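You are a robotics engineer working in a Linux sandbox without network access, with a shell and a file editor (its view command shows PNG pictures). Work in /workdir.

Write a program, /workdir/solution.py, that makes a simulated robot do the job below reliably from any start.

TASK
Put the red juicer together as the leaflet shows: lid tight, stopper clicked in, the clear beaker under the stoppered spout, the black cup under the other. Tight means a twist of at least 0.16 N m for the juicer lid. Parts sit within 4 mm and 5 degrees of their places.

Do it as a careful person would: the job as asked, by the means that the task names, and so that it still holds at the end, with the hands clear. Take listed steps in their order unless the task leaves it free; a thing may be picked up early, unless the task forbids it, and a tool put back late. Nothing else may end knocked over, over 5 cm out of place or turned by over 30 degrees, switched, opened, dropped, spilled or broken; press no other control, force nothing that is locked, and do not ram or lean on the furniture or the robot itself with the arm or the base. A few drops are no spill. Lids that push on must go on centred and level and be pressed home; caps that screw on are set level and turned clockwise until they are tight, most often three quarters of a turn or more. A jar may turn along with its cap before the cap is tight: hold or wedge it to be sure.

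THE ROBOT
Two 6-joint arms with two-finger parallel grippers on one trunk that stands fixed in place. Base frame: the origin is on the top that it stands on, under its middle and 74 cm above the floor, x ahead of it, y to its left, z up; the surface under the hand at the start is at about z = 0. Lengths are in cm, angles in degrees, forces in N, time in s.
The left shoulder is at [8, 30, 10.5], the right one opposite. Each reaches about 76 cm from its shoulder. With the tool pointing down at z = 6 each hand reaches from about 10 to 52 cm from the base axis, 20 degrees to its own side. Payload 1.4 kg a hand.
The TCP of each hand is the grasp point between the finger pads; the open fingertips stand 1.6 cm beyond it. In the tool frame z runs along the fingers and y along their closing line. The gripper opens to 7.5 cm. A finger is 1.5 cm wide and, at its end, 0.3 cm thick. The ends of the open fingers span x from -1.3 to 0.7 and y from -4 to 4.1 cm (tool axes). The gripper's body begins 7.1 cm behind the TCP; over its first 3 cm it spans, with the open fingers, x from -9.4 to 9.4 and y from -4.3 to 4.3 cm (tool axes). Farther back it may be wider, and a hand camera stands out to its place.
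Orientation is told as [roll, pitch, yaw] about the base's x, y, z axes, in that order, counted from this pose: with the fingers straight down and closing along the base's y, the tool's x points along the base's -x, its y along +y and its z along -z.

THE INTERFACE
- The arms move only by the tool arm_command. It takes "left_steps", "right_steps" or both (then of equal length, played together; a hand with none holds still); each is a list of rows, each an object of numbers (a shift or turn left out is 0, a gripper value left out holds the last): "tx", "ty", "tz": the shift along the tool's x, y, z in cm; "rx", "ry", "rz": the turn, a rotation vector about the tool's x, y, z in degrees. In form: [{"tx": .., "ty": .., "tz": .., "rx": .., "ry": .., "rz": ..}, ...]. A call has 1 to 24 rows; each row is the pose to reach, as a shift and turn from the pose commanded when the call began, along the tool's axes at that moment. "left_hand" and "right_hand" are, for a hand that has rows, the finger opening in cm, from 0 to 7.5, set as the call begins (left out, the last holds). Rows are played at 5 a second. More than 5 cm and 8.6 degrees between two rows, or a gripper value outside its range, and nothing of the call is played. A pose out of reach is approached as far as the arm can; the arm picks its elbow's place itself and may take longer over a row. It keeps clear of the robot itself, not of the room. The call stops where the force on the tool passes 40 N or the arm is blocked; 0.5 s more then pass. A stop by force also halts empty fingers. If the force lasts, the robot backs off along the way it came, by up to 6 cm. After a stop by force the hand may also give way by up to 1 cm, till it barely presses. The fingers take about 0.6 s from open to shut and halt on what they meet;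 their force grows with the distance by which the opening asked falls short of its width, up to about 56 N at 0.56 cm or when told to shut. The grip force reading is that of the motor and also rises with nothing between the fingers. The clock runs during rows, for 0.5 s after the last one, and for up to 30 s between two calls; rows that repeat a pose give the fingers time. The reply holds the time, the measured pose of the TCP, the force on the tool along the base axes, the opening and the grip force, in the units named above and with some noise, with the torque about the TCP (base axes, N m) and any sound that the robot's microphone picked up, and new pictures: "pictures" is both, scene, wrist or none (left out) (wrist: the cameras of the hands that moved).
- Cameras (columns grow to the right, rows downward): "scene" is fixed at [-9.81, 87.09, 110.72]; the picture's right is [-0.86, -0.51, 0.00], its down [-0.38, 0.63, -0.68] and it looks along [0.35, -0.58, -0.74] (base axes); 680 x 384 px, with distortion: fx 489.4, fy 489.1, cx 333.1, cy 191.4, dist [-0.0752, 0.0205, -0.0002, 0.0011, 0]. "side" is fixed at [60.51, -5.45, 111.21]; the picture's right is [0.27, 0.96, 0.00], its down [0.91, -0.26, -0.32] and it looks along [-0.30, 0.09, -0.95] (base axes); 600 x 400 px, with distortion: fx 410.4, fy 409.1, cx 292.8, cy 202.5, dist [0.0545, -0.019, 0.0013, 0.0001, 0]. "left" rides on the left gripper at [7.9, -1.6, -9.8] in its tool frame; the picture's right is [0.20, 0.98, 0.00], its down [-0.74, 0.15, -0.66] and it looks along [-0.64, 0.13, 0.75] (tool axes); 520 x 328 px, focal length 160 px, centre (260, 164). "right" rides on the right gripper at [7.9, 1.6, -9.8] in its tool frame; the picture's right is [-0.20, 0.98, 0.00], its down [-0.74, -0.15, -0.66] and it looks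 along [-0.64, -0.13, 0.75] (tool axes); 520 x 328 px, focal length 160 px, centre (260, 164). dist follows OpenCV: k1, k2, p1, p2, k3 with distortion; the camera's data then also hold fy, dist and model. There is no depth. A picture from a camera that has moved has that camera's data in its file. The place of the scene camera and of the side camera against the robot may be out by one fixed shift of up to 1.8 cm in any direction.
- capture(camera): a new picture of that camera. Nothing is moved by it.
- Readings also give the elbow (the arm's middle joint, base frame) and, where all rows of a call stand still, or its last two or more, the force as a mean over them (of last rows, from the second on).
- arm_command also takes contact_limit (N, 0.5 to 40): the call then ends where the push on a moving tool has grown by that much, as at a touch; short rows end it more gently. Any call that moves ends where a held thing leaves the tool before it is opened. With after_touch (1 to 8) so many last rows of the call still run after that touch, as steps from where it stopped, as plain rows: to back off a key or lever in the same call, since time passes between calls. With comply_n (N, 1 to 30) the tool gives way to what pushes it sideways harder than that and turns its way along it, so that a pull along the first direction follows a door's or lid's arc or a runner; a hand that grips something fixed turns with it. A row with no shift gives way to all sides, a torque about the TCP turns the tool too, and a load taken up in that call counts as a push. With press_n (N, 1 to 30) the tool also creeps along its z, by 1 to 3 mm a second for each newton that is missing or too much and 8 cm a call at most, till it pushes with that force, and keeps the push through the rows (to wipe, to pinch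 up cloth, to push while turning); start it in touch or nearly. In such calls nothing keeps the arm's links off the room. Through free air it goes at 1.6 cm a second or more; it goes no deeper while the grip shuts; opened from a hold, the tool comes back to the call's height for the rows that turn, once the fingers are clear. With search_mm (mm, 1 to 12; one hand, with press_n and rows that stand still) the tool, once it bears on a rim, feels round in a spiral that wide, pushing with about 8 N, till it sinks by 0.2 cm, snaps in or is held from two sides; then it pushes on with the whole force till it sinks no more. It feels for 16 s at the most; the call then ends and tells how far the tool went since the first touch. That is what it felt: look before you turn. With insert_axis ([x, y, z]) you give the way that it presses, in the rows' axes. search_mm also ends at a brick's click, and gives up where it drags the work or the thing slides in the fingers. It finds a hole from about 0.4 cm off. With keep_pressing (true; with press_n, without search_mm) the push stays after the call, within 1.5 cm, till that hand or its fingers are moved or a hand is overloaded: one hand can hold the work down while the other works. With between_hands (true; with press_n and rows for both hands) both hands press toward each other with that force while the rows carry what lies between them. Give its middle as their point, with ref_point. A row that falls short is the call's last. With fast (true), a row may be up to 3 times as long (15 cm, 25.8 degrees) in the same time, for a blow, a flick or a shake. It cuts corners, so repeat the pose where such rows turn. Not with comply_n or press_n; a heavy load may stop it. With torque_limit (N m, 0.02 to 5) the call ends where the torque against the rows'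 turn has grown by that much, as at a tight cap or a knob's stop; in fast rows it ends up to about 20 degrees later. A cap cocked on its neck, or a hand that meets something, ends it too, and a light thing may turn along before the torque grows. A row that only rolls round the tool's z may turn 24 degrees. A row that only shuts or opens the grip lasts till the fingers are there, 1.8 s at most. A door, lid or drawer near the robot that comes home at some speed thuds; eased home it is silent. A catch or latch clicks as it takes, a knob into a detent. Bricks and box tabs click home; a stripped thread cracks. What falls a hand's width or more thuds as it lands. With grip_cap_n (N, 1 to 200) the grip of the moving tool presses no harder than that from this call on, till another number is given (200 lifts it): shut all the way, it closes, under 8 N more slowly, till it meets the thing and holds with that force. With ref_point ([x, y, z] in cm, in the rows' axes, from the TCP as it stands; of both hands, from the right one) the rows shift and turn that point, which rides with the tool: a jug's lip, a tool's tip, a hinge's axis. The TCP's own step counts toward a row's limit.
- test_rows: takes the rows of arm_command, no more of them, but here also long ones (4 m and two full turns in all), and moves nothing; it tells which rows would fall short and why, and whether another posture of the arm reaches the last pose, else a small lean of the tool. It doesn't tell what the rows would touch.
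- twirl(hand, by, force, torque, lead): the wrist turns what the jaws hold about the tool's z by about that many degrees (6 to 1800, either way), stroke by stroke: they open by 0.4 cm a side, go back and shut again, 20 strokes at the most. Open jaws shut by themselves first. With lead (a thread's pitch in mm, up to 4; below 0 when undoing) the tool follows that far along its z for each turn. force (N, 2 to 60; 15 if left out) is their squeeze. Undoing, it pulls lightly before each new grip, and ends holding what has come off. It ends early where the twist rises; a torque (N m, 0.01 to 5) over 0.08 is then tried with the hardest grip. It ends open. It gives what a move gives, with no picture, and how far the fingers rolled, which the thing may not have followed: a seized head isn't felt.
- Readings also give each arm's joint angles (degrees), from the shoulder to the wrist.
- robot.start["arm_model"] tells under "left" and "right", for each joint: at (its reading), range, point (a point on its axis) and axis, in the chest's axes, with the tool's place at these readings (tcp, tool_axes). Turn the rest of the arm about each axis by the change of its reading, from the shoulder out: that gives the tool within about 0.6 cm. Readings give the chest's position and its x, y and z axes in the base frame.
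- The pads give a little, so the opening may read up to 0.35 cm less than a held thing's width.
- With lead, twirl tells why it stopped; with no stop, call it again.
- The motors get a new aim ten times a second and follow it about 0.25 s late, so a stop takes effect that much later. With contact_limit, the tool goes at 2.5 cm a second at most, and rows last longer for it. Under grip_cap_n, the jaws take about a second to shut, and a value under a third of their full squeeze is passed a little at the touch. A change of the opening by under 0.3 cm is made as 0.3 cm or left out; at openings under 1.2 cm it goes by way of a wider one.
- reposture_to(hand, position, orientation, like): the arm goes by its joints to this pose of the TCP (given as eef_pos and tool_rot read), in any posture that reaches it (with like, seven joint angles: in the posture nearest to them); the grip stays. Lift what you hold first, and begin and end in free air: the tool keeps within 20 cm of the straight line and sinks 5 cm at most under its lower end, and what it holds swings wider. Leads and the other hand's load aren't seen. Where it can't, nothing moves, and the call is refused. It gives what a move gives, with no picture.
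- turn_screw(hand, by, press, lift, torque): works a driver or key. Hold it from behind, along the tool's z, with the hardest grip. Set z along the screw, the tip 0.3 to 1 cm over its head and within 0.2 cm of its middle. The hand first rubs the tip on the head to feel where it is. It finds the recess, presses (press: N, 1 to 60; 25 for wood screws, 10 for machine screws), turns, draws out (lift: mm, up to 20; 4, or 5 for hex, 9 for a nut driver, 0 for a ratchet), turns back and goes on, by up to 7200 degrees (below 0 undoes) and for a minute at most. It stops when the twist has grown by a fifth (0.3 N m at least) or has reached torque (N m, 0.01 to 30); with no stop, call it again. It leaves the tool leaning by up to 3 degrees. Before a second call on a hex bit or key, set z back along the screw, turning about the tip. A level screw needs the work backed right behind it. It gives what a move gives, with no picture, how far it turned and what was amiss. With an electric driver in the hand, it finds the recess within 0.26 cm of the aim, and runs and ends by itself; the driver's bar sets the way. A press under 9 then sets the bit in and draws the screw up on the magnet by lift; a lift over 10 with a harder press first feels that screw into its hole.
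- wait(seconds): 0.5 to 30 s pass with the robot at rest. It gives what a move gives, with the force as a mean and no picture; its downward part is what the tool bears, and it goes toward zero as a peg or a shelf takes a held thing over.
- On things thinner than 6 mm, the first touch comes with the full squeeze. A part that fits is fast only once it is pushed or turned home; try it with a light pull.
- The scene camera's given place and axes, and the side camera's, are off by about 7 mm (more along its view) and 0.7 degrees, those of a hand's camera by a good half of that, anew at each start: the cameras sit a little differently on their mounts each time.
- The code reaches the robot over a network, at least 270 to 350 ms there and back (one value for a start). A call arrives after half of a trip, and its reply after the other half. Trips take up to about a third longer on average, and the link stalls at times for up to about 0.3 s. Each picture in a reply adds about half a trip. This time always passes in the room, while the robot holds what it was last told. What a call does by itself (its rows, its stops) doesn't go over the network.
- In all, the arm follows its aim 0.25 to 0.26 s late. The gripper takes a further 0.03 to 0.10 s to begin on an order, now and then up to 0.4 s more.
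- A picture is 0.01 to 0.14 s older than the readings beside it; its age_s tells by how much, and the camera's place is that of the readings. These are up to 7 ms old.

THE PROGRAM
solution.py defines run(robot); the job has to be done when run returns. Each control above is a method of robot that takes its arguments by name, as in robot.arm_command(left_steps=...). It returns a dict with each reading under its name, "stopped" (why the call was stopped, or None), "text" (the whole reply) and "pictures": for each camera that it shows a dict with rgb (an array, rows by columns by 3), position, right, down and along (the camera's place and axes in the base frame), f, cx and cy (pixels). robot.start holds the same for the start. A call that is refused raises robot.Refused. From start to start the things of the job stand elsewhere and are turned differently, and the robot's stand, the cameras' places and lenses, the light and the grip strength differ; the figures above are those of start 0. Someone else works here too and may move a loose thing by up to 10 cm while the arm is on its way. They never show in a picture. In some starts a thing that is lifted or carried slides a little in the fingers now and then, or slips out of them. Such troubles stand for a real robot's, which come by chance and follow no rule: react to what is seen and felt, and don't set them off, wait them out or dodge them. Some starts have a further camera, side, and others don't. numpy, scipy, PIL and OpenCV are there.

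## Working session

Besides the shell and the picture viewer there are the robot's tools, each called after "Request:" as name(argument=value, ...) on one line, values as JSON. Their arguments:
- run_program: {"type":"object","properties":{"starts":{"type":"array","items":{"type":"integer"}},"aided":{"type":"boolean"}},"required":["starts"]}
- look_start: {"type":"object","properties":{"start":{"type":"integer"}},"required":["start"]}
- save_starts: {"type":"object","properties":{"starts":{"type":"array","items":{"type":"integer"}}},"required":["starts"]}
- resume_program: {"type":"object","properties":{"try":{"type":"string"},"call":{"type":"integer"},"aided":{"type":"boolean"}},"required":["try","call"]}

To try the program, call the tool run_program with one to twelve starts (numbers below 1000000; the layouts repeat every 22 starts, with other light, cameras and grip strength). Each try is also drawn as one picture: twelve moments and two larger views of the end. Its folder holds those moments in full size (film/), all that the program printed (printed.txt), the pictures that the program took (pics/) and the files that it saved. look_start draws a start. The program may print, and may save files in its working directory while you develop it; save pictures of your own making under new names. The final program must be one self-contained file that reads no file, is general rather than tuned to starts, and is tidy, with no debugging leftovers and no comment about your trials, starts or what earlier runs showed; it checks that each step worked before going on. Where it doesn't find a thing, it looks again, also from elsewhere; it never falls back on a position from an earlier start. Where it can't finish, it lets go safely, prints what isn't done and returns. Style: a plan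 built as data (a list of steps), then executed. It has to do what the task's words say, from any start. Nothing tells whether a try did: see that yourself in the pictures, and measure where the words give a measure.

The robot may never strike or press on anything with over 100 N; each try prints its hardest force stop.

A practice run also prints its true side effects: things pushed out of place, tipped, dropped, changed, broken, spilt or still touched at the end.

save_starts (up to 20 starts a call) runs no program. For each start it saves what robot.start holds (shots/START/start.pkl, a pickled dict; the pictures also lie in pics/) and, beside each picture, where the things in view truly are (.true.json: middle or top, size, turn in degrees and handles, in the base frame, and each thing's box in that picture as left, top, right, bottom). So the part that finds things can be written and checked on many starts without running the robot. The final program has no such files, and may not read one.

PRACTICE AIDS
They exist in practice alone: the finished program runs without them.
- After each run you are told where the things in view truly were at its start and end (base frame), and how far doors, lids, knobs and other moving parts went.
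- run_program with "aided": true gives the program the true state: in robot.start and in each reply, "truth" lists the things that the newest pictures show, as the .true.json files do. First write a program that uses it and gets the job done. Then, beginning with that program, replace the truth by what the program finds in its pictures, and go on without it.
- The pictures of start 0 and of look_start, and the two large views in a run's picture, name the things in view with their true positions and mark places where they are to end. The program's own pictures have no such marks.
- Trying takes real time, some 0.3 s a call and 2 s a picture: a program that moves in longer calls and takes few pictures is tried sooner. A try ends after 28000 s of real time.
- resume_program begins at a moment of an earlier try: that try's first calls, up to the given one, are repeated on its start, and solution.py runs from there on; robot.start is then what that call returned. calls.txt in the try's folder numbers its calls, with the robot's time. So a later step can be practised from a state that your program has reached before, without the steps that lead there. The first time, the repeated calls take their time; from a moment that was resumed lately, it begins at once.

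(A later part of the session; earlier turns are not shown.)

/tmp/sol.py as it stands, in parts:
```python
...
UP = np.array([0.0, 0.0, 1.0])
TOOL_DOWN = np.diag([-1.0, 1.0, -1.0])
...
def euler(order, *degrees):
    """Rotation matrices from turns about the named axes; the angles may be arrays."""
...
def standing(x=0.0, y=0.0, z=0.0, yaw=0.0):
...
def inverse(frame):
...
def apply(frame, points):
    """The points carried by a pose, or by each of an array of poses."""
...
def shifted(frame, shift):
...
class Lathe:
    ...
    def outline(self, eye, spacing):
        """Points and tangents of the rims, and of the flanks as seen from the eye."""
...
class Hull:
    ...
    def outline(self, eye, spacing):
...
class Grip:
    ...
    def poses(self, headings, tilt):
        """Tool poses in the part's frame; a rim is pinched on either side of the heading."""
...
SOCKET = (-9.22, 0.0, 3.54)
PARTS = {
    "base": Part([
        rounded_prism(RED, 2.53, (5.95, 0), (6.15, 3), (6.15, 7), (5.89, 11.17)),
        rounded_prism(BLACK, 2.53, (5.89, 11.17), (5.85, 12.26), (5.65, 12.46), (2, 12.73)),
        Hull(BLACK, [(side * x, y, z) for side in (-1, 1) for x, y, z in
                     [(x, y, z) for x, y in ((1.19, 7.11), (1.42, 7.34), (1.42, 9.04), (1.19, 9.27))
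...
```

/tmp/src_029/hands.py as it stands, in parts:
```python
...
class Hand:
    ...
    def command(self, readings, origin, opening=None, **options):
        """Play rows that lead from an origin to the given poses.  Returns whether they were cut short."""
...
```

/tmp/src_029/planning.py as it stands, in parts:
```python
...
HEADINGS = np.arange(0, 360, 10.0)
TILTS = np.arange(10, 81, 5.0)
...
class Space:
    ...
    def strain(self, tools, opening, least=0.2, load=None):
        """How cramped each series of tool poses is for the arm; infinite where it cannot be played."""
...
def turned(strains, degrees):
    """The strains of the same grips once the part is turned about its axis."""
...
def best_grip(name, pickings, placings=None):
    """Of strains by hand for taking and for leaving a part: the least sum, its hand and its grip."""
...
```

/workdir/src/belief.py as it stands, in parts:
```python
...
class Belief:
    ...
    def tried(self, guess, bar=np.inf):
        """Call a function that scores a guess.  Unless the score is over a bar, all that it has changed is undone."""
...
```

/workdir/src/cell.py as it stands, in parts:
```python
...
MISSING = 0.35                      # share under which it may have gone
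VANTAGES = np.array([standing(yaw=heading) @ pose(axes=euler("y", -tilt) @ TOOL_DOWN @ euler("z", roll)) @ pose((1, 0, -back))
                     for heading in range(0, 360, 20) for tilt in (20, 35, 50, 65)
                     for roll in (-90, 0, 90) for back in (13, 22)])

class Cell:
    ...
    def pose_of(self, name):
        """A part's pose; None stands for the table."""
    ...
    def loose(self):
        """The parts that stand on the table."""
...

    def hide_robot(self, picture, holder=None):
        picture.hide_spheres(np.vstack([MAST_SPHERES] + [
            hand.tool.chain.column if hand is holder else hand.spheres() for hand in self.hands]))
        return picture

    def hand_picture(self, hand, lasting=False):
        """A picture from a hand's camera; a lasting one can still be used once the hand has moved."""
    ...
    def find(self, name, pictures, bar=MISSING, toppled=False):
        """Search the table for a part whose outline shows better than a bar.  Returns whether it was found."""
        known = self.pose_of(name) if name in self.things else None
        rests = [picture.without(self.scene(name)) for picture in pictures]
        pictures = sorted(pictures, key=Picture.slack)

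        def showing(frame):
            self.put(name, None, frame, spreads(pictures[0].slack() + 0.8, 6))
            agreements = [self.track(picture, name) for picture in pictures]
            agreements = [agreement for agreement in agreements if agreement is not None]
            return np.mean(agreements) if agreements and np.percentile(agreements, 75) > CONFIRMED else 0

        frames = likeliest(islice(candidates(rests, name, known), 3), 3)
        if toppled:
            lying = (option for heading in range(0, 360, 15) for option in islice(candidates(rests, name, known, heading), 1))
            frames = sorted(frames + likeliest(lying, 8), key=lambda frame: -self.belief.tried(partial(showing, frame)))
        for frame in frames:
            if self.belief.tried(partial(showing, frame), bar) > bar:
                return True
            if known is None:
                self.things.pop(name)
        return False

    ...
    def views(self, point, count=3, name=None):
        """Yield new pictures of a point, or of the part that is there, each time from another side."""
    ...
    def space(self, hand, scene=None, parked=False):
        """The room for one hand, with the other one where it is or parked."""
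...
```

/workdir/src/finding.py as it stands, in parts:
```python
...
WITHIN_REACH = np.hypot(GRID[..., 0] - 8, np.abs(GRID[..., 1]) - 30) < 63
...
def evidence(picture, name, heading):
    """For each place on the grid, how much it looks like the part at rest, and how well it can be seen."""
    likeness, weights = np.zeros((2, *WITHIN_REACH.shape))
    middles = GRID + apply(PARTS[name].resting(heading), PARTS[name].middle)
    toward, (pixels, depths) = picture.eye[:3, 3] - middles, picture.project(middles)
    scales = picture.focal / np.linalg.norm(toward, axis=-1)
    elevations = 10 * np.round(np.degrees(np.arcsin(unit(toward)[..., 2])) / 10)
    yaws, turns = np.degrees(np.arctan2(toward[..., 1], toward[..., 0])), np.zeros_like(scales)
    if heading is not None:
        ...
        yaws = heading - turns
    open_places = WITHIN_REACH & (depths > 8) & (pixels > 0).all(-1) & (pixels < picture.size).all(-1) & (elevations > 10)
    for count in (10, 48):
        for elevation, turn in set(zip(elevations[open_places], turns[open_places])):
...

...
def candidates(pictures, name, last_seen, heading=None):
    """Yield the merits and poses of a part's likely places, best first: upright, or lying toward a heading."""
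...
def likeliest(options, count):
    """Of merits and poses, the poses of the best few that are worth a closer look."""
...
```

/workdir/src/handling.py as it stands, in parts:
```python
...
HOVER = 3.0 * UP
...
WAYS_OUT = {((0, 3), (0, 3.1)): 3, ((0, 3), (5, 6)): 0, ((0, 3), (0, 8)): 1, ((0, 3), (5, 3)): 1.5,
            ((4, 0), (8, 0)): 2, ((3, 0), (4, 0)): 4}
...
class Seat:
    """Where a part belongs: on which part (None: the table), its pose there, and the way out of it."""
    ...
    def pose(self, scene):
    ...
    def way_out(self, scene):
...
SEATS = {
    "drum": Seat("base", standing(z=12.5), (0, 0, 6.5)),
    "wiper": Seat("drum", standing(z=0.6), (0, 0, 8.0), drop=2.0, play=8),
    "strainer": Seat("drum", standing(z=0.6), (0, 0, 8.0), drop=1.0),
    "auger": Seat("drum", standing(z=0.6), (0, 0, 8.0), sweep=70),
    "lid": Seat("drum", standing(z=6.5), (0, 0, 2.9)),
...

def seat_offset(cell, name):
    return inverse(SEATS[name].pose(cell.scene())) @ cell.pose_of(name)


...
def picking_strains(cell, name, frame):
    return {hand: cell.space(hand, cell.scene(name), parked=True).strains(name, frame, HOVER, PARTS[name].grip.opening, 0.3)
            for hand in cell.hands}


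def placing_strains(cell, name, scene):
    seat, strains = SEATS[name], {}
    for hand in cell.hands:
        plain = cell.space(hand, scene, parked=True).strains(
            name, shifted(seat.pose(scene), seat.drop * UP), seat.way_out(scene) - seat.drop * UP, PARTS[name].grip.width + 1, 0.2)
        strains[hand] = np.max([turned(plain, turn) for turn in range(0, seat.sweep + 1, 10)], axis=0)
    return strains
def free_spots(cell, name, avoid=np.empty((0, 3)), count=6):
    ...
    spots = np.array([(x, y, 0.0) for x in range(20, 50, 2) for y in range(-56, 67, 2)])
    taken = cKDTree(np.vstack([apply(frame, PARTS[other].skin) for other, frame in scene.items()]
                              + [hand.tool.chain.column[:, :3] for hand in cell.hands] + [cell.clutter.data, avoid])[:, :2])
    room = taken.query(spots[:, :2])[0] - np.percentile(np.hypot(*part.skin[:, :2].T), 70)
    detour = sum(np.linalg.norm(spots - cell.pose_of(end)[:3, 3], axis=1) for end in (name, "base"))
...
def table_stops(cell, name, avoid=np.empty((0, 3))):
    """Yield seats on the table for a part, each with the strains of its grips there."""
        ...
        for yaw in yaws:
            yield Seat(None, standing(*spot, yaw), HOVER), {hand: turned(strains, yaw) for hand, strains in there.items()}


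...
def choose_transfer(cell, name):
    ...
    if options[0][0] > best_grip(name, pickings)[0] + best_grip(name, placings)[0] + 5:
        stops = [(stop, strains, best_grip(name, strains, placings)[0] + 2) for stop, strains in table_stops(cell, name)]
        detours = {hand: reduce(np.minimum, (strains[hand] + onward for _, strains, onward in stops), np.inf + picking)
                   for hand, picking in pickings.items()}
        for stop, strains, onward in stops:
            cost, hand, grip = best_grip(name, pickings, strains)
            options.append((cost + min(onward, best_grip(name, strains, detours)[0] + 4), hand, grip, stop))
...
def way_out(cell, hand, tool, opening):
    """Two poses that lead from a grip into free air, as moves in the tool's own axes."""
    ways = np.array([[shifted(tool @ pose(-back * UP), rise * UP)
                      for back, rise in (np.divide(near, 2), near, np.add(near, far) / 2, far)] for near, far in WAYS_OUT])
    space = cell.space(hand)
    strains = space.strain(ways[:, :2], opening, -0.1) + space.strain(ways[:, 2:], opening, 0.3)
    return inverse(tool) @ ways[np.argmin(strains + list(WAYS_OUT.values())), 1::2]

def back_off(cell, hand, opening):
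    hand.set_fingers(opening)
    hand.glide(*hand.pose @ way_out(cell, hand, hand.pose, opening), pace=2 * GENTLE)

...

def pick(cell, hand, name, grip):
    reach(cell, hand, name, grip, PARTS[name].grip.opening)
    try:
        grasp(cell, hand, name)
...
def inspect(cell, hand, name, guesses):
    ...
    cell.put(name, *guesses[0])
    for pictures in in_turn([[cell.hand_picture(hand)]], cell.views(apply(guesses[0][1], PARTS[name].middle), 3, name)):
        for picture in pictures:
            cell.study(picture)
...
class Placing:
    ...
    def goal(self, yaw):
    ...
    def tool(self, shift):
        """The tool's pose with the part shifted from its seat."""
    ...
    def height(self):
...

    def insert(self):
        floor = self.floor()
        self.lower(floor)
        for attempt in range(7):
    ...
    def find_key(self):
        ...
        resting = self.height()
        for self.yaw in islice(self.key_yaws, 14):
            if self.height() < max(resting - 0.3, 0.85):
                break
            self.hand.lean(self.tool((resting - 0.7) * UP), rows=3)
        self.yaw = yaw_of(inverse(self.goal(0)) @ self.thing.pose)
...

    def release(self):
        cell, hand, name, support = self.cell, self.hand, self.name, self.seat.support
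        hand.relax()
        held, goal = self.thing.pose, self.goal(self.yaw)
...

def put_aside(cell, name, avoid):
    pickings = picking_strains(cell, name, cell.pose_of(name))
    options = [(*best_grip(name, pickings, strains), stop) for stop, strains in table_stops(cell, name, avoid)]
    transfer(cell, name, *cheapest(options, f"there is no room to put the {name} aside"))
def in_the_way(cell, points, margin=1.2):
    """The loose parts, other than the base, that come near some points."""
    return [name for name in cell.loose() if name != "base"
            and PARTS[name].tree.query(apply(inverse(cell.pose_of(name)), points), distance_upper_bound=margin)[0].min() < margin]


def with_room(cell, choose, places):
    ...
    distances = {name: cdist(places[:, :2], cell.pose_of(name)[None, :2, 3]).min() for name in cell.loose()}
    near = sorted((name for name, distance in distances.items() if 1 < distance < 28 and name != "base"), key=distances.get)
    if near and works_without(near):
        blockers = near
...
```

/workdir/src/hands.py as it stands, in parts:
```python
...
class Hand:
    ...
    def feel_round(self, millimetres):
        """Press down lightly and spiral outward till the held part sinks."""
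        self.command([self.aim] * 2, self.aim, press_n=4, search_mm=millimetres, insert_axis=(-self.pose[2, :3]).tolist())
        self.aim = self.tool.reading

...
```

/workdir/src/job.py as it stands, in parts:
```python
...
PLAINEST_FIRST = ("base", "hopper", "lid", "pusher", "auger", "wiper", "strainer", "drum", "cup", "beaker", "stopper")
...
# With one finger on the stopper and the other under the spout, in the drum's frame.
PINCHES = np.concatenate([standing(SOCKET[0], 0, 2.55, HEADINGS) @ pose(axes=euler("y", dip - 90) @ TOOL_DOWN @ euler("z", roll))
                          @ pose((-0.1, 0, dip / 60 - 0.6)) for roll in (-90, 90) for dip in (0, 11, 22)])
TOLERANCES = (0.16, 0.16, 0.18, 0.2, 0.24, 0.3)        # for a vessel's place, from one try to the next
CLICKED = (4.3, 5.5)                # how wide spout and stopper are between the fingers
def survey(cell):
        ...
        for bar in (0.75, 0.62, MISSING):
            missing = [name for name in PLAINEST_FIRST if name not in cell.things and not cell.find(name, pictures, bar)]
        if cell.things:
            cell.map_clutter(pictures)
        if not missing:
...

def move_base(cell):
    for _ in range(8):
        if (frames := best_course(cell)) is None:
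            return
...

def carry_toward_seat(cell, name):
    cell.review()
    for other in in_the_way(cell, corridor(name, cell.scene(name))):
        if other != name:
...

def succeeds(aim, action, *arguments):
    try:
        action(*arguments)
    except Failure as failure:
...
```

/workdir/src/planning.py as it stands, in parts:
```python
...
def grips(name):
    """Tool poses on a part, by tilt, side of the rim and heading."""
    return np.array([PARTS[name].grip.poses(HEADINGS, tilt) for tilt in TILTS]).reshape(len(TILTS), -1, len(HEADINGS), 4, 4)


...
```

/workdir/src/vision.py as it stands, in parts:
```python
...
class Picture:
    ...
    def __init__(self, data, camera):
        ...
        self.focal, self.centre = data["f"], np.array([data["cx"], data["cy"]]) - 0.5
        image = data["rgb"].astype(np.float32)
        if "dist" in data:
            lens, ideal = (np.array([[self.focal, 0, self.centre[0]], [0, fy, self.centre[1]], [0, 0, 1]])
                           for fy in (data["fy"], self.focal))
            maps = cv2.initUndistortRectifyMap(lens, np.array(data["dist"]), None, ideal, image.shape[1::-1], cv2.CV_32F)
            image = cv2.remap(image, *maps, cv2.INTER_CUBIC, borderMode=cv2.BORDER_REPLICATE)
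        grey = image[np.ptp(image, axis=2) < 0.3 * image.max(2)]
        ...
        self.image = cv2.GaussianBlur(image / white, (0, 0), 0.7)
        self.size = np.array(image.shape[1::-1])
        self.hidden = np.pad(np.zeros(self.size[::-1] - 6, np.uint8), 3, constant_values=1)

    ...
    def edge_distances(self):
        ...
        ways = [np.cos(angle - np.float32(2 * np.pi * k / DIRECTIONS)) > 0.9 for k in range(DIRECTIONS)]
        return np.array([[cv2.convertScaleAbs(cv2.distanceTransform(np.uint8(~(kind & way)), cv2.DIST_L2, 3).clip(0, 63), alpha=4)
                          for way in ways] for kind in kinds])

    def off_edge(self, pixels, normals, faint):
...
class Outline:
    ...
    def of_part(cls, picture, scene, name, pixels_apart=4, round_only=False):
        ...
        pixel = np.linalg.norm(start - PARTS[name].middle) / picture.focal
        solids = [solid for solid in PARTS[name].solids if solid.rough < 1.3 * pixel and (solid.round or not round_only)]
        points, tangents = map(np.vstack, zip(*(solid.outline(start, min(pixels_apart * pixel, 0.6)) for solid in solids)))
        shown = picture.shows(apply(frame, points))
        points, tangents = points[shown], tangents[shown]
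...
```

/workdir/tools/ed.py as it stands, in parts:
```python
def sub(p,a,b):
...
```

```bash
cd /workdir; cp -r src /tmp/src_032; cat > /tmp/e1.py <<'EOF'
from ed import *
sub('src/cell.py','''VANTAGES = np.array([standing(yaw=heading) @ pose(axes=euler("y", -tilt) @ TOOL_DOWN @ euler("z", roll)) @ pose((1, 0, -back))
                     for heading in range(0, 360, 20) for tilt in (20, 35, 50, 65)
                     for roll in (-90, 0, 90) for back in (13, 22)])''','''# Tool poses from which the hand's camera looks at the origin.
VANTAGES = np.array([pose(axes=euler("ZY", heading, -tilt) @ TOOL_DOWN @ euler("z", roll)) @ pose((1, 0, -back))
                     for heading in range(0, 360, 20) for tilt in (20, 35, 50, 65)
                     for roll in (-90, 0, 90) for back in (13, 22)])''')
sub('src/cell.py','''            lying = (option for heading in range(0, 360, 15) for option in islice(candidates(rests, name, known, heading), 1))
            frames = sorted(frames + likeliest(lying, 8), key=lambda frame: -self.belief.tried(partial(showing, frame)))
''','''            frames += likeliest((option for heading in range(0, 360, 15)
                                 for option in islice(candidates(rests, name, known, heading), 1)), 8)
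            frames.sort(key=lambda frame: -self.belief.tried(partial(showing, frame)))
''')
sub('src/finding.py','''    open_places = WITHIN_REACH & (depths > 8) & (pixels > 0).all(-1) & (pixels < picture.size).all(-1) & (elevations > 10)
''','''    in_view = (depths > 8) & (pixels > 0).all(-1) & (pixels < picture.size).all(-1)
    open_places = WITHIN_REACH & in_view & (elevations > 10)
''')
sub('src/handling.py','''    return {hand: cell.space(hand, cell.scene(name), parked=True).strains(name, frame, HOVER, PARTS[name].grip.opening, 0.3)
            for hand in cell.hands}
''','''    """For each hand, the strain of each grip that lifts a part from a pose."""
    scene, opening = cell.scene(name), PARTS[name].grip.opening
    return {hand: cell.space(hand, scene, parked=True).strains(name, frame, HOVER, opening, 0.3) for hand in cell.hands}
''')
sub('src/handling.py','''    seat, strains = SEATS[name], {}
    for hand in cell.hands:
        plain = cell.space(hand, scene, parked=True).strains(
            name, shifted(seat.pose(scene), seat.drop * UP), seat.way_out(scene) - seat.drop * UP, PARTS[name].grip.width + 1, 0.2)
''','''    """For each hand, the strain of each grip that leads a part into its seat."""
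    seat, strains = SEATS[name], {}
    lowest, way = shifted(seat.pose(scene), seat.drop * UP), seat.way_out(scene) - seat.drop * UP
    for hand in cell.hands:
        plain = cell.space(hand, scene, parked=True).strains(name, lowest, way, PARTS[name].grip.width + 1, 0.2)
''')
sub('src/handling.py','''    taken = cKDTree(np.vstack([apply(frame, PARTS[other].skin) for other, frame in scene.items()]
                              + [hand.tool.chain.column[:, :3] for hand in cell.hands] + [cell.clutter.data, avoid])[:, :2])
''','''    others = [apply(frame, PARTS[other].skin) for other, frame in scene.items()]
    columns = [hand.tool.chain.column[:, :3] for hand in cell.hands]
    taken = cKDTree(np.vstack([*others, *columns, cell.clutter.data, avoid])[:, :2])
''')
sub('src/handling.py','''            yield Seat(None, standing(*spot, yaw), HOVER), {hand: turned(strains, yaw) for hand, strains in there.items()}
''','''            yield Seat(None, standing(*spot, yaw), HOVER), {hand: turned(there[hand], yaw) for hand in there}
''')
sub('src/handling.py','''        stops = [(stop, strains, best_grip(name, strains, placings)[0] + 2) for stop, strains in table_stops(cell, name)]
        detours = {hand: reduce(np.minimum, (strains[hand] + onward for _, strains, onward in stops), np.inf + picking)
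                   for hand, picking in pickings.items()}
''','''        stops = [(stop, strains, best_grip(name, strains, placings)[0] + 2)
                 for stop, strains in table_stops(cell, name)]
        detours = {hand: reduce(np.minimum, (strains[hand] + onward for _, strains, onward in stops), np.inf + picking)
                   for hand, picking in pickings.items()}
''')
sub('src/handling.py','''                      for back, rise in (np.divide(near, 2), near, np.add(near, far) / 2, far)] for near, far in WAYS_OUT])
''','''                      for back, rise in (np.divide(near, 2), near, np.add(near, far) / 2, far)]
                     for near, far in WAYS_OUT])
''')
sub('src/handling.py','''    for pictures in in_turn([[cell.hand_picture(hand)]], cell.views(apply(guesses[0][1], PARTS[name].middle), 3, name)):
''','''    further = cell.views(apply(guesses[0][1], PARTS[name].middle), 3, name)
    for pictures in in_turn([[cell.hand_picture(hand)]], further):
''')
sub('src/handling.py','''        for self.yaw in islice(self.key_yaws, 14):
            if self.height() < max(resting - 0.3, 0.85):
                break
            self.hand.lean''','''        for yaw in islice(self.key_yaws, 14):
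            self.yaw = yaw
            if self.height() < max(resting - 0.3, 0.85):
                break
            self.hand.lean''')
sub('src/handling.py','''    return [name for name in cell.loose() if name != "base"
            and PARTS[name].tree.query(apply(inverse(cell.pose_of(name)), points), distance_upper_bound=margin)[0].min() < margin]
''','''    def gap(name):
        return PARTS[name].tree.query(apply(inverse(cell.pose_of(name)), points), distance_upper_bound=margin)[0].min()

    return [name for name in cell.loose() if name != "base" and gap(name) < margin]
''')
sub('src/handling.py','''    near = sorted((name for name, distance in distances.items() if 1 < distance < 28 and name != "base"), key=distances.get)
''','''    near = sorted((name for name in distances if 1 < distances[name] < 28 and name != "base"), key=distances.get)
''')
sub('src/hands.py','''        self.command([self.aim] * 2, self.aim, press_n=4, search_mm=millimetres, insert_axis=(-self.pose[2, :3]).tolist())
''','''        down = (-self.pose[2, :3]).tolist()
        self.command([self.aim] * 2, self.aim, press_n=4, search_mm=millimetres, insert_axis=down)
''')
sub('src/job.py','''PINCHES = np.concatenate([standing(SOCKET[0], 0, 2.55, HEADINGS) @ pose(axes=euler("y", dip - 90) @ TOOL_DOWN @ euler("z", roll))
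                          @ pose((-0.1, 0, dip / 60 - 0.6)) for roll in (-90, 90) for dip in (0, 11, 22)])''','''PINCHES = np.concatenate([standing(SOCKET[0], 0, 2.55, HEADINGS)
                          @ pose(axes=euler("y", dip - 90) @ TOOL_DOWN @ euler("z", roll))
                          @ pose((-0.1, 0, dip / 60 - 0.6)) for roll in (-90, 90) for dip in (0, 11, 22)])''')
sub('src/job.py','''            missing = [name for name in PLAINEST_FIRST if name not in cell.things and not cell.find(name, pictures, bar)]
''','''            missing = [name for name in PLAINEST_FIRST
                       if name not in cell.things and not cell.find(name, pictures, bar)]
''')
sub('src/planning.py','''    return np.array([PARTS[name].grip.poses(HEADINGS, tilt) for tilt in TILTS]).reshape(len(TILTS), -1, len(HEADINGS), 4, 4)
''','''    poses = [PARTS[name].grip.poses(HEADINGS, tilt) for tilt in TILTS]
    return np.reshape(poses, (len(TILTS), -1, len(HEADINGS), 4, 4))
''')
sub('src/vision.py','''            maps = cv2.initUndistortRectifyMap(lens, np.array(data["dist"]), None, ideal, image.shape[1::-1], cv2.CV_32F)
''','''            maps = cv2.initUndistortRectifyMap(lens, np.array(data["dist"]), None, ideal, tuple(self.size), cv2.CV_32F)
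''')
sub('src/vision.py','''        image = data["rgb"].astype(np.float32)
''','''        image, self.size = data["rgb"].astype(np.float32), np.array(data["rgb"].shape[1::-1])
''')
sub('src/vision.py','''        self.size = np.array(image.shape[1::-1])
''','')
sub('src/vision.py','''        return np.array([[cv2.convertScaleAbs(cv2.distanceTransform(np.uint8(~(kind & way)), cv2.DIST_L2, 3).clip(0, 63), alpha=4)
                          for way in ways] for kind in kinds])
''','''
        def quarters_to(edges):
            return cv2.convertScaleAbs(cv2.distanceTransform(np.uint8(~edges), cv2.DIST_L2, 3).clip(0, 63), alpha=4)

        return np.array([[quarters_to(kind & way) for way in ways] for kind in kinds])
''')
sub('src/vision.py','''        solids = [solid for solid in PARTS[name].solids if solid.rough < 1.3 * pixel and (solid.round or not round_only)]
        points, tangents = map(np.vstack, zip(*(solid.outline(start, min(pixels_apart * pixel, 0.6)) for solid in solids)))
''','''        outlines = [solid.outline(start, min(pixels_apart * pixel, 0.6)) for solid in PARTS[name].solids
                    if solid.rough < 1.3 * pixel and (solid.round or not round_only)]
        points, tangents = map(np.vstack, zip(*outlines))
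''')
EOF
tools/py /tmp/e1.py; awk 'length>120 {print FILENAME":"FNR": "length}' src/*.py; tools/py tools/build.py /tmp/sol.py; cat tools/dt.py; cat tools/ks.sh
```

```text
src/handling.py:269: 121
dups [] unused ['run'] lines 2521 long 1
"""detection test on survey datasets: dt.py [k n] -> datasets k::n"""
from ds import *
cv2.setNumThreads(1)
from job import PLAINEST_FIRST
k,n=map(int,sys.argv[1:3]) if len(sys.argv)>2 else (0,1)
for f in SETS[k::n]:
  for side in (True,False):
    c,T,V=raw(f,side);P=true_poses(T.values(),99);t=time.process_time();o=[]
    for bar in (.75,.62,MISSING):
        miss=[m for m in PLAINEST_FIRST if m not in c.things and not c.find(m,V,bar)];o.append(','.join(m[:3] for m in miss))
    off=np.median([(c.pose_of(m)-P[m])[:2,3] for m in c.things if m in P],axis=0)
    e={m:np.linalg.norm((c.pose_of(m)-P[m])[:2,3]-off) for m in c.things if m in P}
    print(f.split('/')[-2],side,o,'worst %s %.1f'%max(e.items(),key=lambda x:x[1]),'t%.0f'%(time.process_time()-t),flush=True)
#!/bin/bash
# ks.sh "opts" a b c ... : kinsim on two cores
o=$1; shift; printf '%s\n' "$@" | xargs -P2 -n1 /workdir/tools/py /workdir/tools/kinsim.py $o 2>/tmp/ks.err | sort -n | cut -c1-${W:-330}
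```

```bash
cd /workdir; sed -n 269p src/handling.py; (tools/py tools/dt.py 0 4 > /tmp/dt0.txt 2>&1 &  tools/py tools/dt.py 1 4 > /tmp/dt1.txt 2>&1; wait); cat /tmp/dt0.txt /tmp/dt1.txt | cut -c1-150
```

```text
        tools = shifted((self.goal(yaws) @ inverse(self.thing.local))[:, None], np.linspace(seat.drop * UP, self.way, 3))
019_start1 True ['str', '', ''] worst beaker 0.3 t17
019_start1 False ['str', '', ''] worst beaker 0.3 t13
019_start7 True ['', '', ''] worst wiper 0.2 t12
019_start7 False ['bas,str', '', ''] worst cup 0.3 t11
019_start15 True ['lid,str', '', ''] worst wiper 0.1 t13
019_start15 False ['str', '', ''] worst hopper 0.2 t9
019_start2 True ['str,dru', '', ''] worst cup 0.2 t19
019_start2 False ['str,dru', '', ''] worst cup 0.2 t11
019_start10 True ['str,dru', '', ''] worst wiper 0.2 t15
019_start10 False ['dru,bea', '', ''] worst wiper 0.2 t10
019_start16 True ['str', '', ''] worst cup 0.3 t12
019_start16 False ['hop,str', '', ''] worst hopper 0.4 t13
```

```bash
cd /workdir; cat > /tmp/e2.py <<'EOF'
from ed import *
sub('src/handling.py','''        tools = shifted((self.goal(yaws) @ inverse(self.thing.local))[:, None], np.linspace(seat.drop * UP, self.way, 3))
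        strains = self.space.strain(tools, hand.opening + 1, -0.2)
''','''        seated = self.goal(yaws) @ inverse(self.thing.local)
        tools = shifted(seated[:, None], np.linspace(seat.drop * UP, self.way, 3))
        strains = self.space.strain(tools, hand.opening + 1, -0.2)
''')
sub('src/handling.py','''def seat_offset(cell, name):
''','''def seat_offset(cell, name):
    """A part's pose in the frame of its seat."""
''')
sub('src/handling.py','''def back_off(cell, hand, opening):
''','''def back_off(cell, hand, opening):
    """Open the fingers, and draw them out into free air."""
''')
sub('src/handling.py','''def pick(cell, hand, name, grip):
''','''def pick(cell, hand, name, grip):
    """Take a part, lift it, and see how it sits in the fingers."""
''')
sub('src/handling.py','''    def insert(self):
''','''    def insert(self):
        """Lower the part till it is home; where it catches on the way, feel round or aim again."""
''')
sub('src/handling.py','''    def release(self):
''','''    def release(self):
        """Let the part go, and see where it has come to rest."""
''')
sub('src/handling.py','''def put_aside(cell, name, avoid):
''','''def put_aside(cell, name, avoid):
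    """Stand a loose part somewhere else on the table, away from some points."""
''')
sub('src/job.py','''def move_base(cell):
''','''def move_base(cell):
    """Turn and draw the base by its post, where the arms could not work at both spouts as it stands."""
''')
sub('src/job.py','''def carry_toward_seat(cell, name):
''','''def carry_toward_seat(cell, name):
    """Clear the way, and carry a part to its seat or to a stop where it can be gripped anew."""
''')
sub('src/job.py','''def succeeds(aim, action, *arguments):
''','''def succeeds(aim, action, *arguments):
    """Whether an action works; if not, its failure is reported."""
''')
sub('src/cell.py','''    def hide_robot(self, picture, holder=None):
''','''    def hide_robot(self, picture, holder=None):
        """Mask the mast and the arms, but for the arm that holds the camera."""
''')
EOF
tools/py /tmp/e2.py; tools/py tools/build.py; ls runs/023_start39; head -c 600 runs/023_start39/calls.txt; tools/ks.sh '' 3 16 | cut -c1-300
```

```text
dups [] unused ['run'] lines 2532 long 0
calls.txt
film
film.png
pics
printed.txt
solution.py
1 3.9 s arm_command
2 7.7 s arm_command
3 8.1 s capture
4 8.7 s capture
5 14.1 s arm_command
6 14.4 s capture
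7 18.9 s arm_command
8 19.2 s capture
9 25.4 s arm_command
10 28.2 s arm_command
11 28.6 s capture
12 32.8 s arm_command
13 33.2 s capture
14 38.6 s arm_command
15 43.7 s arm_command
16 44.1 s capture
17 48.5 s arm_command
18 48.9 s capture
19 55.0 s arm_command
20 57.8 s arm_command
21 58.2 s capture
22 62.6 s arm_command
23 62.9 s capture
24 68.4 s arm_command
25 94.2 s arm_command
26 94.6 s capture
27 97.2 s arm_command
28 97.5 s capture
29 99.7 s arm_command
30 100.7 s arm_command
3 ok t51 move-105(0 0)(t18) stay dru:l55 wip:l45 str:l45 aug:l55 lid:l45 hop:l55 pus:l60 sto:r50 bea:l45 ~2 cup:l45 ~5
16 ok t86 move-45(-4 -4)(t14) stay dru:l20>(38 46) dru:l55 wip:l50 str:l55 aug:l65 lid:l60 hop:l60 pus:l70 sto:r50 bea:l50 cup:r35>(30 -12) cup:l45 ~32
```

Request:
run_program(starts=[220,221,222,223,224,225,226,227])

```text
start 220: the program ran to its end; ended at 1010 s after 532 calls; force stops 0; side effects: none; picture: runs/033_start220/film.png
truly, at the start (base frame, cm): juicer base middle [49.1, -4.4, 9.0], turned -102.0 degrees; juicer drum middle [42.3, 27.1, 3.8], turned -81.0 degrees; wiper frame middle [21.8, 31.4, 2.5], turned -93.0 degrees; juicer strainer middle [45.9, 9.5, 3.2], turned 85.0 degrees; auger middle [10.8, 0.5, 3.7], turned -179.0 degrees; hopper middle [21.3, -35.5, 2.6], turned 32.0 degrees; pusher middle [34.9, -2.7, 4.5], turned 76.0 degrees; juice beaker middle [25.5, 9.4, 5.3], turned 44.0 degrees; pulp cup middle [47.8, -39.8, 5.3], turned -130.0 degrees; juicer lid middle [52.0, -22.8, 3.8], turned 178.0 degrees; spout stopper middle [32.1, -26.6, 1.3], turned 60.0 degrees; leaflet middle [61.9, 29.0, 13.3], turned -90.0 degrees; beet shot bottle middle [37.0, -51.5, 4.1], turned -121.0 degrees; berry shot bottle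 middle [45.5, -52.0, 4.1], turned -80.0 degrees; carrot shot bottle middle [28.5, -51.0, 4.1], turned -84.0 degrees; melon shot bottle middle [43.0, -59.2, 4.1], turned -113.0 degrees
truly, at the end (base frame, cm): juicer base middle [49.5, -4.4, 9.0], turned -83.0 degrees; juicer drum middle [49.2, -4.0, 16.3], turned -84.0 degrees; wiper frame middle [48.2, -4.3, 15.6], turned -88.0 degrees; juicer strainer middle [48.2, -4.4, 16.3], turned 93.0 degrees; auger middle [48.1, -4.5, 16.8], turned 93.0 degrees; hopper middle [48.1, -4.4, 26.9], turned 126.0 degrees; pusher middle [48.2, -4.3, 25.8], turned 104.0 degrees; juice beaker middle [46.8, 6.0, 5.3], turned 41.0 degrees; pulp cup middle [49.4, -15.2, 5.3], turned -62.0 degrees; juicer lid middle [48.1, -4.4, 22.5], turned -97.0 degrees; spout stopper middle [47.2, 4.7, 16.2], turned 55.0 degrees; carrot shot bottle middle [28.5, -51.0, 4.1], turned -84.0 degrees; ginger shot bottle middle [26.0, -58.5, 4.1], turned -125.0 degrees; beet shot bottle middle [37.0, -51.5, 4.1], turned -121.0 degrees; coconut shot bottle middle [34.0, -59.0, 4.1], turned -117.0 degrees; kale shot bottle middle [26.0, -67.0, 4.1], turned -88.0 degrees
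The juicer is put together.

start 221: the program ran to its end; ended at 1661 s after 848 calls; force stops 0; side effects: none; picture: runs/033_start221/film.png
truly, at the start (base frame, cm): juicer base middle [37.2, 3.6, 9.0], turned 34.0 degrees; juicer drum middle [43.3, 32.7, 3.8], turned -87.0 degrees; wiper frame middle [20.9, 35.2, 2.5], turned 166.0 degrees; juicer strainer middle [20.2, 4.1, 3.2], turned 50.0 degrees; auger middle [28.6, 21.3, 3.7], turned -33.0 degrees; hopper middle [23.2, -22.7, 2.6], turned -22.0 degrees; pusher middle [21.6, -6.2, 4.5], turned 7.0 degrees; juice beaker middle [17.3, 18.1, 5.3], turned -75.0 degrees; pulp cup middle [38.8, -32.9, 5.3], turned -71.0 degrees; juicer lid middle [46.1, -18.0, 3.8], turned 20.0 degrees; spout stopper middle [43.4, -41.4, 1.3], turned -41.0 degrees; beet shot bottle middle [37.0, -46.5, 4.1], turned -121.0 degrees; berry shot bottle middle [45.5, -47.0, 4.1], turned -80.0 degrees; carrot shot bottle middle [28.5, -46.0, 4.1], turned -84.0 degrees; leaflet middle [61.9, 34.0, 13.3], turned -90.0 degrees; melon shot bottle middle [43.0, -54.2, 4.1], turned -113.0 degrees
truly, at the end (base frame, cm): juicer base middle [37.2, 3.6, 9.0], turned 33.0 degrees; juicer drum middle [37.1, 3.1, 16.3], turned 33.0 degrees; wiper frame middle [38.0, 2.2, 15.6], turned 33.0 degrees; juicer strainer middle [38.0, 2.2, 16.3], turned 31.0 degrees; auger middle [38.0, 2.4, 16.8], turned -27.0 degrees; hopper middle [37.9, 2.4, 26.9], turned -8.0 degrees; pusher middle [37.9, 2.4, 25.8], turned -2.0 degrees; juice beaker middle [29.0, -3.7, 5.3], turned -91.0 degrees; pulp cup middle [46.8, 8.5, 5.3], turned -37.0 degrees; juicer lid middle [38.0, 2.3, 22.5], turned 176.0 degrees; spout stopper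 middle [30.3, -2.7, 16.2], turned 82.0 degrees; carrot shot bottle middle [28.5, -46.0, 4.1], turned -84.0 degrees; ginger shot bottle middle [26.0, -53.5, 4.1], turned -125.0 degrees; coconut shot bottle middle [34.0, -54.0, 4.1], turned -117.0 degrees; beet shot bottle middle [37.0, -46.5, 4.1], turned -121.0 degrees; kale shot bottle middle [26.0, -62.0, 4.1], turned -88.0 degrees
Could not stand the cup under the other spout: the cup does not stand right.
The juicer is put together.

start 222: the program ran to its end; ended at 1192 s after 637 calls; force stops 0; side effects: none; picture: runs/033_start222/film.png
truly, at the start (base frame, cm): juicer base middle [51.7, 10.5, 9.0], turned 10.0 degrees; juicer drum middle [41.2, 42.6, 3.8], turned -72.0 degrees; wiper frame middle [15.6, 47.4, 2.5], turned 171.0 degrees; juicer strainer middle [20.6, 30.8, 3.2], turned 7.0 degrees; auger middle [22.8, -4.1, 3.7], turned -102.0 degrees; hopper middle [20.6, -20.1, 2.6], turned 48.0 degrees; pusher middle [38.9, 10.5, 4.5], turned -114.0 degrees; juice beaker middle [14.4, 7.2, 5.3], turned 25.0 degrees; pulp cup middle [47.5, -25.7, 5.3], turned 155.0 degrees; juicer lid middle [43.7, -8.9, 3.8], turned -78.0 degrees; spout stopper middle [31.1, 17.1, 1.3], turned -9.0 degrees; beet shot bottle middle [37.0, -36.5, 4.1], turned -121.0 degrees; berry shot bottle middle [45.5, -37.0, 4.1], turned -80.0 degrees; carrot shot bottle middle [28.5, -36.0, 4.1], turned -84.0 degrees; melon shot bottle middle [43.0, -44.2, 4.1], turned -113.0 degrees; coconut shot bottle middle [34.0, -44.0, 4.1], turned -117.0 degrees
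truly, at the end (base frame, cm): juicer base middle [54.3, 11.2, 9.0], turned -48.0 degrees; juicer drum middle [53.9, 11.2, 16.3], turned -47.0 degrees; wiper frame middle [53.4, 10.4, 15.6], turned 132.0 degrees; juicer strainer middle [53.4, 10.4, 16.3], turned -65.0 degrees; auger middle [53.2, 10.3, 16.8], turned -47.0 degrees; hopper middle [53.3, 10.3, 26.9], turned 117.0 degrees; pusher middle [53.3, 10.4, 25.8], turned -138.0 degrees; juice beaker middle [46.1, 18.6, 5.3], turned 161.0 degrees; pulp cup middle [60.5, 2.2, 5.3], turned -161.0 degrees; juicer lid middle [53.3, 10.2, 22.5], turned -28.0 degrees; spout stopper middle [47.1, 17.0, 16.2], turned 24.0 degrees; kale shot bottle middle [26.0, -52.0, 4.1], turned -88.0 degrees; ginger shot bottle middle [26.0, -43.5, 4.1], turned -125.0 degrees; coconut shot bottle middle [34.0, -44.0, 4.1], turned -117.0 degrees; carrot shot bottle middle [28.5, -36.0, 4.1], turned -84.0 degrees; beet shot bottle middle [37.0, -36.5, 4.1], turned -121.0 degrees
Could not stand the beaker under the stoppered spout: the beaker has been moved.
The juicer is put together.

start 223: the program ran to its end; ended at 1068 s after 543 calls; force stops 0; side effects: none; picture: runs/033_start223/film.png
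truly, at the start (base frame, cm): juicer base middle [39.0, 24.1, 9.0], turned 179.0 degrees; juicer drum middle [42.2, 50.3, 3.8], turned -88.0 degrees; wiper frame middle [25.2, 69.8, 2.5], turned 169.0 degrees; juicer strainer middle [24.6, 47.1, 3.2], turned 107.0 degrees; auger middle [22.9, 22.3, 3.7], turned 48.0 degrees; hopper middle [37.5, 5.7, 2.6], turned -129.0 degrees; pusher middle [18.4, 7.7, 4.5], turned -158.0 degrees; juice beaker middle [12.9, 48.8, 5.3], turned -94.0 degrees; pulp cup middle [42.7, -8.6, 5.3], turned 112.0 degrees; juicer lid middle [56.3, 13.3, 3.8], turned -180.0 degrees; spout stopper middle [25.1, -4.2, 1.3], turned -30.0 degrees; beet shot bottle middle [37.0, -26.5, 4.1], turned -121.0 degrees; melon shot bottle middle [43.0, -34.2, 4.1], turned -113.0 degrees; berry shot bottle middle [45.5, -27.0, 4.1], turned -80.0 degrees; coconut shot bottle middle [34.0, -34.0, 4.1], turned -117.0 degrees; carrot shot bottle middle [28.5, -26.0, 4.1], turned -84.0 degrees
truly, at the end (base frame, cm): juicer base middle [37.0, 29.2, 9.0], turned 76.0 degrees; juicer drum middle [37.3, 29.0, 16.3], turned 77.0 degrees; wiper frame middle [38.5, 29.0, 15.6], turned 77.0 degrees; juicer strainer middle [38.5, 29.1, 16.3], turned 47.0 degrees; auger middle [38.4, 28.9, 16.8], turned 82.0 degrees; hopper middle [38.5, 29.0, 26.9], turned -80.0 degrees; pusher middle [38.5, 29.1, 25.8], turned -62.0 degrees; juice beaker middle [35.8, 18.6, 5.3], turned 165.0 degrees; pulp cup middle [40.8, 39.4, 5.3], turned 120.0 degrees; juicer lid middle [38.4, 29.0, 22.5], turned -76.0 degrees; spout stopper middle [36.4, 20.0, 16.2], turned -30.0 degrees; kale shot bottle middle [26.0, -42.0, 4.1], turned -88.0 degrees; ginger shot bottle middle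 [26.0, -33.5, 4.1], turned -125.0 degrees; coconut shot bottle middle [34.0, -34.0, 4.1], turned -117.0 degrees; week rack middle [41.0, -52.0, 1.5], turned -90.0 degrees; carrot shot bottle middle [28.5, -26.0, 4.1], turned -84.0 degrees
The juicer is put together.

start 224: the program ran to its end; ended at 1242 s after 640 calls; force stops 0; side effects: none; picture: runs/033_start224/film.png
truly, at the start (base frame, cm): juicer base middle [50.0, -1.0, 9.0], turned 176.0 degrees; juicer drum middle [40.6, 24.7, 3.8], turned -94.0 degrees; wiper frame middle [22.3, 38.7, 2.5], turned 115.0 degrees; juicer strainer middle [30.5, 6.3, 3.2], turned -63.0 degrees; auger middle [28.8, -8.1, 3.7], turned 76.0 degrees; hopper middle [24.4, -24.6, 2.6], turned -83.0 degrees; pusher middle [11.1, -0.1, 4.5], turned -7.0 degrees; juice beaker middle [20.9, 21.2, 5.3], turned 115.0 degrees; pulp cup middle [36.6, -37.5, 5.3], turned -178.0 degrees; juicer lid middle [51.6, -22.2, 3.8], turned -40.0 degrees; spout stopper middle [16.9, -2.1, 1.3], turned -95.0 degrees; beet shot bottle middle [37.0, -46.5, 4.1], turned -121.0 degrees; berry shot bottle middle [45.5, -47.0, 4.1], turned -80.0 degrees; carrot shot bottle middle [28.5, -46.0, 4.1], turned -84.0 degrees; leaflet middle [61.9, 34.0, 13.3], turned -90.0 degrees; melon shot bottle middle [43.0, -54.2, 4.1], turned -113.0 degrees
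truly, at the end (base frame, cm): juicer base middle [43.5, 0.0, 9.0], turned 101.0 degrees; juicer drum middle [43.9, -0.2, 16.3], turned 101.0 degrees; wiper frame middle [45.0, 0.2, 15.6], turned 101.0 degrees; juicer strainer middle [45.0, 0.1, 16.3], turned -94.0 degrees; auger middle [44.9, 0.2, 16.8], turned 97.0 degrees; hopper middle [45.0, 0.2, 26.9], turned -61.0 degrees; pusher middle [45.0, 0.2, 25.8], turned 69.0 degrees; juice beaker middle [46.8, -10.4, 5.3], turned 77.0 degrees; pulp cup middle [42.9, 10.9, 5.3], turned -121.0 degrees; juicer lid middle [44.9, 0.2, 22.5], turned -104.0 degrees; spout stopper middle [46.6, -8.8, 16.2], turned -133.0 degrees; ginger shot bottle middle [26.0, -53.5, 4.1], turned -125.0 degrees; carrot shot bottle middle [28.5, -46.0, 4.1], turned -84.0 degrees; coconut shot bottle middle [34.0, -54.0, 4.1], turned -117.0 degrees; beet shot bottle middle [37.0, -46.5, 4.1], turned -121.0 degrees; kale shot bottle middle [26.0, -62.0, 4.1], turned -88.0 degrees
The juicer is put together.

start 225: the program ran to its end; ended at 1155 s after 606 calls; force stops 0; side effects: none; picture: runs/033_start225/film.png
truly, at the start (base frame, cm): juicer base middle [49.1, -15.8, 9.0], turned -88.0 degrees; juicer drum middle [41.6, 16.7, 3.8], turned -86.0 degrees; wiper frame middle [15.0, 9.9, 2.5], turned 73.0 degrees; juicer strainer middle [19.2, -10.1, 3.2], turned -77.0 degrees; auger middle [16.5, -22.2, 3.7], turned 165.0 degrees; hopper middle [20.3, -41.2, 2.6], turned -177.0 degrees; pusher middle [26.7, -30.6, 4.5], turned 63.0 degrees; juice beaker middle [32.1, -14.0, 5.3], turned 95.0 degrees; pulp cup middle [45.5, -53.5, 5.3], turned -74.0 degrees; juicer lid middle [44.7, -37.7, 3.8],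 turned 147.0 degrees; spout stopper middle [31.8, -6.2, 1.3], turned -62.0 degrees; ginger shot bottle middle [26.0, -68.5, 4.1], turned -125.0 degrees; carrot shot bottle middle [28.5, -61.0, 4.1], turned -84.0 degrees; kale shot bottle middle [26.0, -77.0, 4.1], turned -88.0 degrees; coconut shot bottle middle [34.0, -69.0, 4.1], turned -117.0 degrees; beet shot bottle middle [37.0, -61.5, 4.1], turned -121.0 degrees
truly, at the end (base frame, cm): juicer base middle [49.1, -15.8, 9.0], turned -88.0 degrees; juicer drum middle [48.9, -15.7, 16.3], turned -88.0 degrees; wiper frame middle [47.9, -16.0, 15.6], turned -88.0 degrees; juicer strainer middle [47.9, -15.9, 16.3], turned -79.0 degrees; auger middle [47.7, -15.9, 16.8], turned 152.0 degrees; hopper middle [47.8, -16.0, 26.9], turned 172.0 degrees; pusher middle [47.8, -15.9, 25.8], turned 127.0 degrees; juice beaker middle [47.5, -5.1, 5.3], turned 149.0 degrees; pulp cup middle [47.9, -26.7, 5.3], turned 25.0 degrees; juicer lid middle [47.8, -15.9, 22.5], turned -63.0 degrees; spout stopper middle [47.5, -6.7, 16.2], turned -22.0 degrees; carrot shot bottle middle [28.5, -61.0, 4.1], turned -84.0 degrees; beet shot bottle middle [37.0, -61.5, 4.1], turned -121.0 degrees; ginger shot bottle middle [26.0, -68.5, 4.1], turned -125.0 degrees; fruit board middle [21.0, 66.3, 0.6], turned -90.0 degrees; pineapple ring middle [8.4, 57.9, 1.7], turned 44.0 degrees
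The juicer is put together.

start 226: the program ran to its end; ended at 936 s after 521 calls; force stops 0; side effects: none; picture: runs/033_start226/film.png
truly, at the start (base frame, cm): juicer base middle [43.2, -0.2, 9.0], turned -10.0 degrees; juicer drum middle [40.6, 25.9, 3.8], turned -90.0 degrees; wiper frame middle [22.6, 29.7, 2.5], turned -128.0 degrees; juicer strainer middle [28.5, 1.9, 3.2], turned -91.0 degrees; auger middle [27.8, -9.1, 3.7], turned -116.0 degrees; hopper middle [28.6, -23.4, 2.6], turned -104.0 degrees; pusher middle [14.5, 6.5, 4.5], turned -27.0 degrees; juice beaker middle [26.2, 14.6, 5.3], turned -118.0 degrees; pulp cup middle [41.0, -41.2, 5.3], turned 83.0 degrees; juicer lid middle [53.5, -24.3, 3.8], turned -145.0 degrees; spout stopper middle [14.0, -13.5, 1.3], turned 111.0 degrees; leaflet middle [61.9, 24.0, 13.3], turned -90.0 degrees; beet shot bottle middle [37.0, -56.5, 4.1], turned -121.0 degrees; berry shot bottle middle [45.5, -57.0, 4.1], turned -80.0 degrees; carrot shot bottle middle [28.5, -56.0, 4.1], turned -84.0 degrees; pineapple ring middle [33.6, 62.9, 1.7], turned 111.0 degrees
truly, at the end (base frame, cm): juicer base middle [43.2, -0.2, 9.0], turned -10.0 degrees; juicer drum middle [42.8, -0.5, 16.3], turned -11.0 degrees; wiper frame middle [43.0, -1.6, 15.6], turned 168.0 degrees; juicer strainer middle [43.0, -1.5, 16.3], turned -86.0 degrees; auger middle [43.0, -1.6, 16.8], turned -77.0 degrees; hopper middle [42.9, -1.6, 26.9], turned -126.0 degrees; pusher middle [43.0, -1.6, 25.8], turned -96.0 degrees; juice beaker middle [32.1, 0.3, 5.3], turned -116.0 degrees; pulp cup middle [53.5, -3.5, 5.3], turned 139.0 degrees; juicer lid middle [42.9, -1.6, 22.5], turned -25.0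 degrees; spout stopper middle [33.8, 0.2, 16.2], turned -120.0 degrees; carrot shot bottle middle [28.5, -56.0, 4.1], turned -84.0 degrees; beet shot bottle middle [37.0, -56.5, 4.1], turned -121.0 degrees; ginger shot bottle middle [26.0, -63.5, 4.1], turned -125.0 degrees; orange slice middle [25.2, 62.9, 1.7], turned -90.0 degrees; coconut shot bottle middle [34.0, -64.0, 4.1], turned -117.0 degrees
The juicer is put together.

start 227: the program ran to its end; ended at 1170 s after 599 calls; force stops 0; side effects: none; picture: runs/033_start227/film.png
truly, at the start (base frame, cm): juicer base middle [41.2, 28.5, 9.0], turned -98.0 degrees; juicer drum middle [39.0, 70.8, 3.8], turned 89.0 degrees; wiper frame middle [12.5, 64.1, 2.5], turned -22.0 degrees; juicer strainer middle [36.7, 42.1, 3.2], turned -177.0 degrees; auger middle [13.2, 51.0, 3.7], turned 91.0 degrees; hopper middle [26.6, 2.7, 2.6], turned -1.0 degrees; pusher middle [27.3, 38.5, 4.5], turned -28.0 degrees; juice beaker middle [23.0, 28.7, 5.3], turned -14.0 degrees; pulp cup middle [9.1, 16.2, 5.3], turned 63.0 degrees; juicer lid middle [42.9, 6.0, 3.8], turned -91.0 degrees; spout stopper middle [20.6, 41.8, 1.3], turned -46.0 degrees; melon shot bottle middle [43.0, -24.2, 4.1], turned -113.0 degrees; coconut shot bottle middle [34.0, -24.0, 4.1], turned -117.0 degrees; beet shot bottle middle [37.0, -16.5, 4.1], turned -121.0 degrees; berry shot bottle middle [45.5, -17.0, 4.1], turned -80.0 degrees; kale shot bottle middle [26.0, -32.0, 4.1], turned -88.0 degrees
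truly, at the end (base frame, cm): juicer base middle [41.2, 28.5, 9.0], turned -98.0 degrees; juicer drum middle [41.0, 28.7, 16.3], turned -98.0 degrees; wiper frame middle [40.0, 28.6, 15.6], turned -98.0 degrees; juicer strainer middle [39.9, 28.6, 16.3], turned -174.0 degrees; auger middle [39.8, 28.7, 16.8], turned -38.0 degrees; hopper middle [39.9, 28.5, 26.9], turned 107.0 degrees; pusher middle [40.0, 28.5, 25.8], turned -15.0 degrees; juice beaker middle [41.5, 39.2, 5.3], turned -1.0 degrees; pulp cup middle [38.1, 18.0, 5.3], turned -53.0 degrees; juicer lid middle [39.9, 28.6, 22.5], turned 42.0 degrees; spout stopper middle [41.1, 37.7, 16.2], turned -73.0 degrees; kale shot bottle middle [26.0, -32.0, 4.1], turned -88.0 degrees; week rack middle [41.0, -42.0, 1.5], turned -90.0 degrees; ginger shot bottle middle [26.0, -23.5, 4.1], turned -125.0 degrees; coconut shot bottle middle [34.0, -24.0, 4.1], turned -117.0 degrees; melon shot bottle middle [43.0, -24.2, 4.1], turned -113.0 degrees
The juicer is put together.
```

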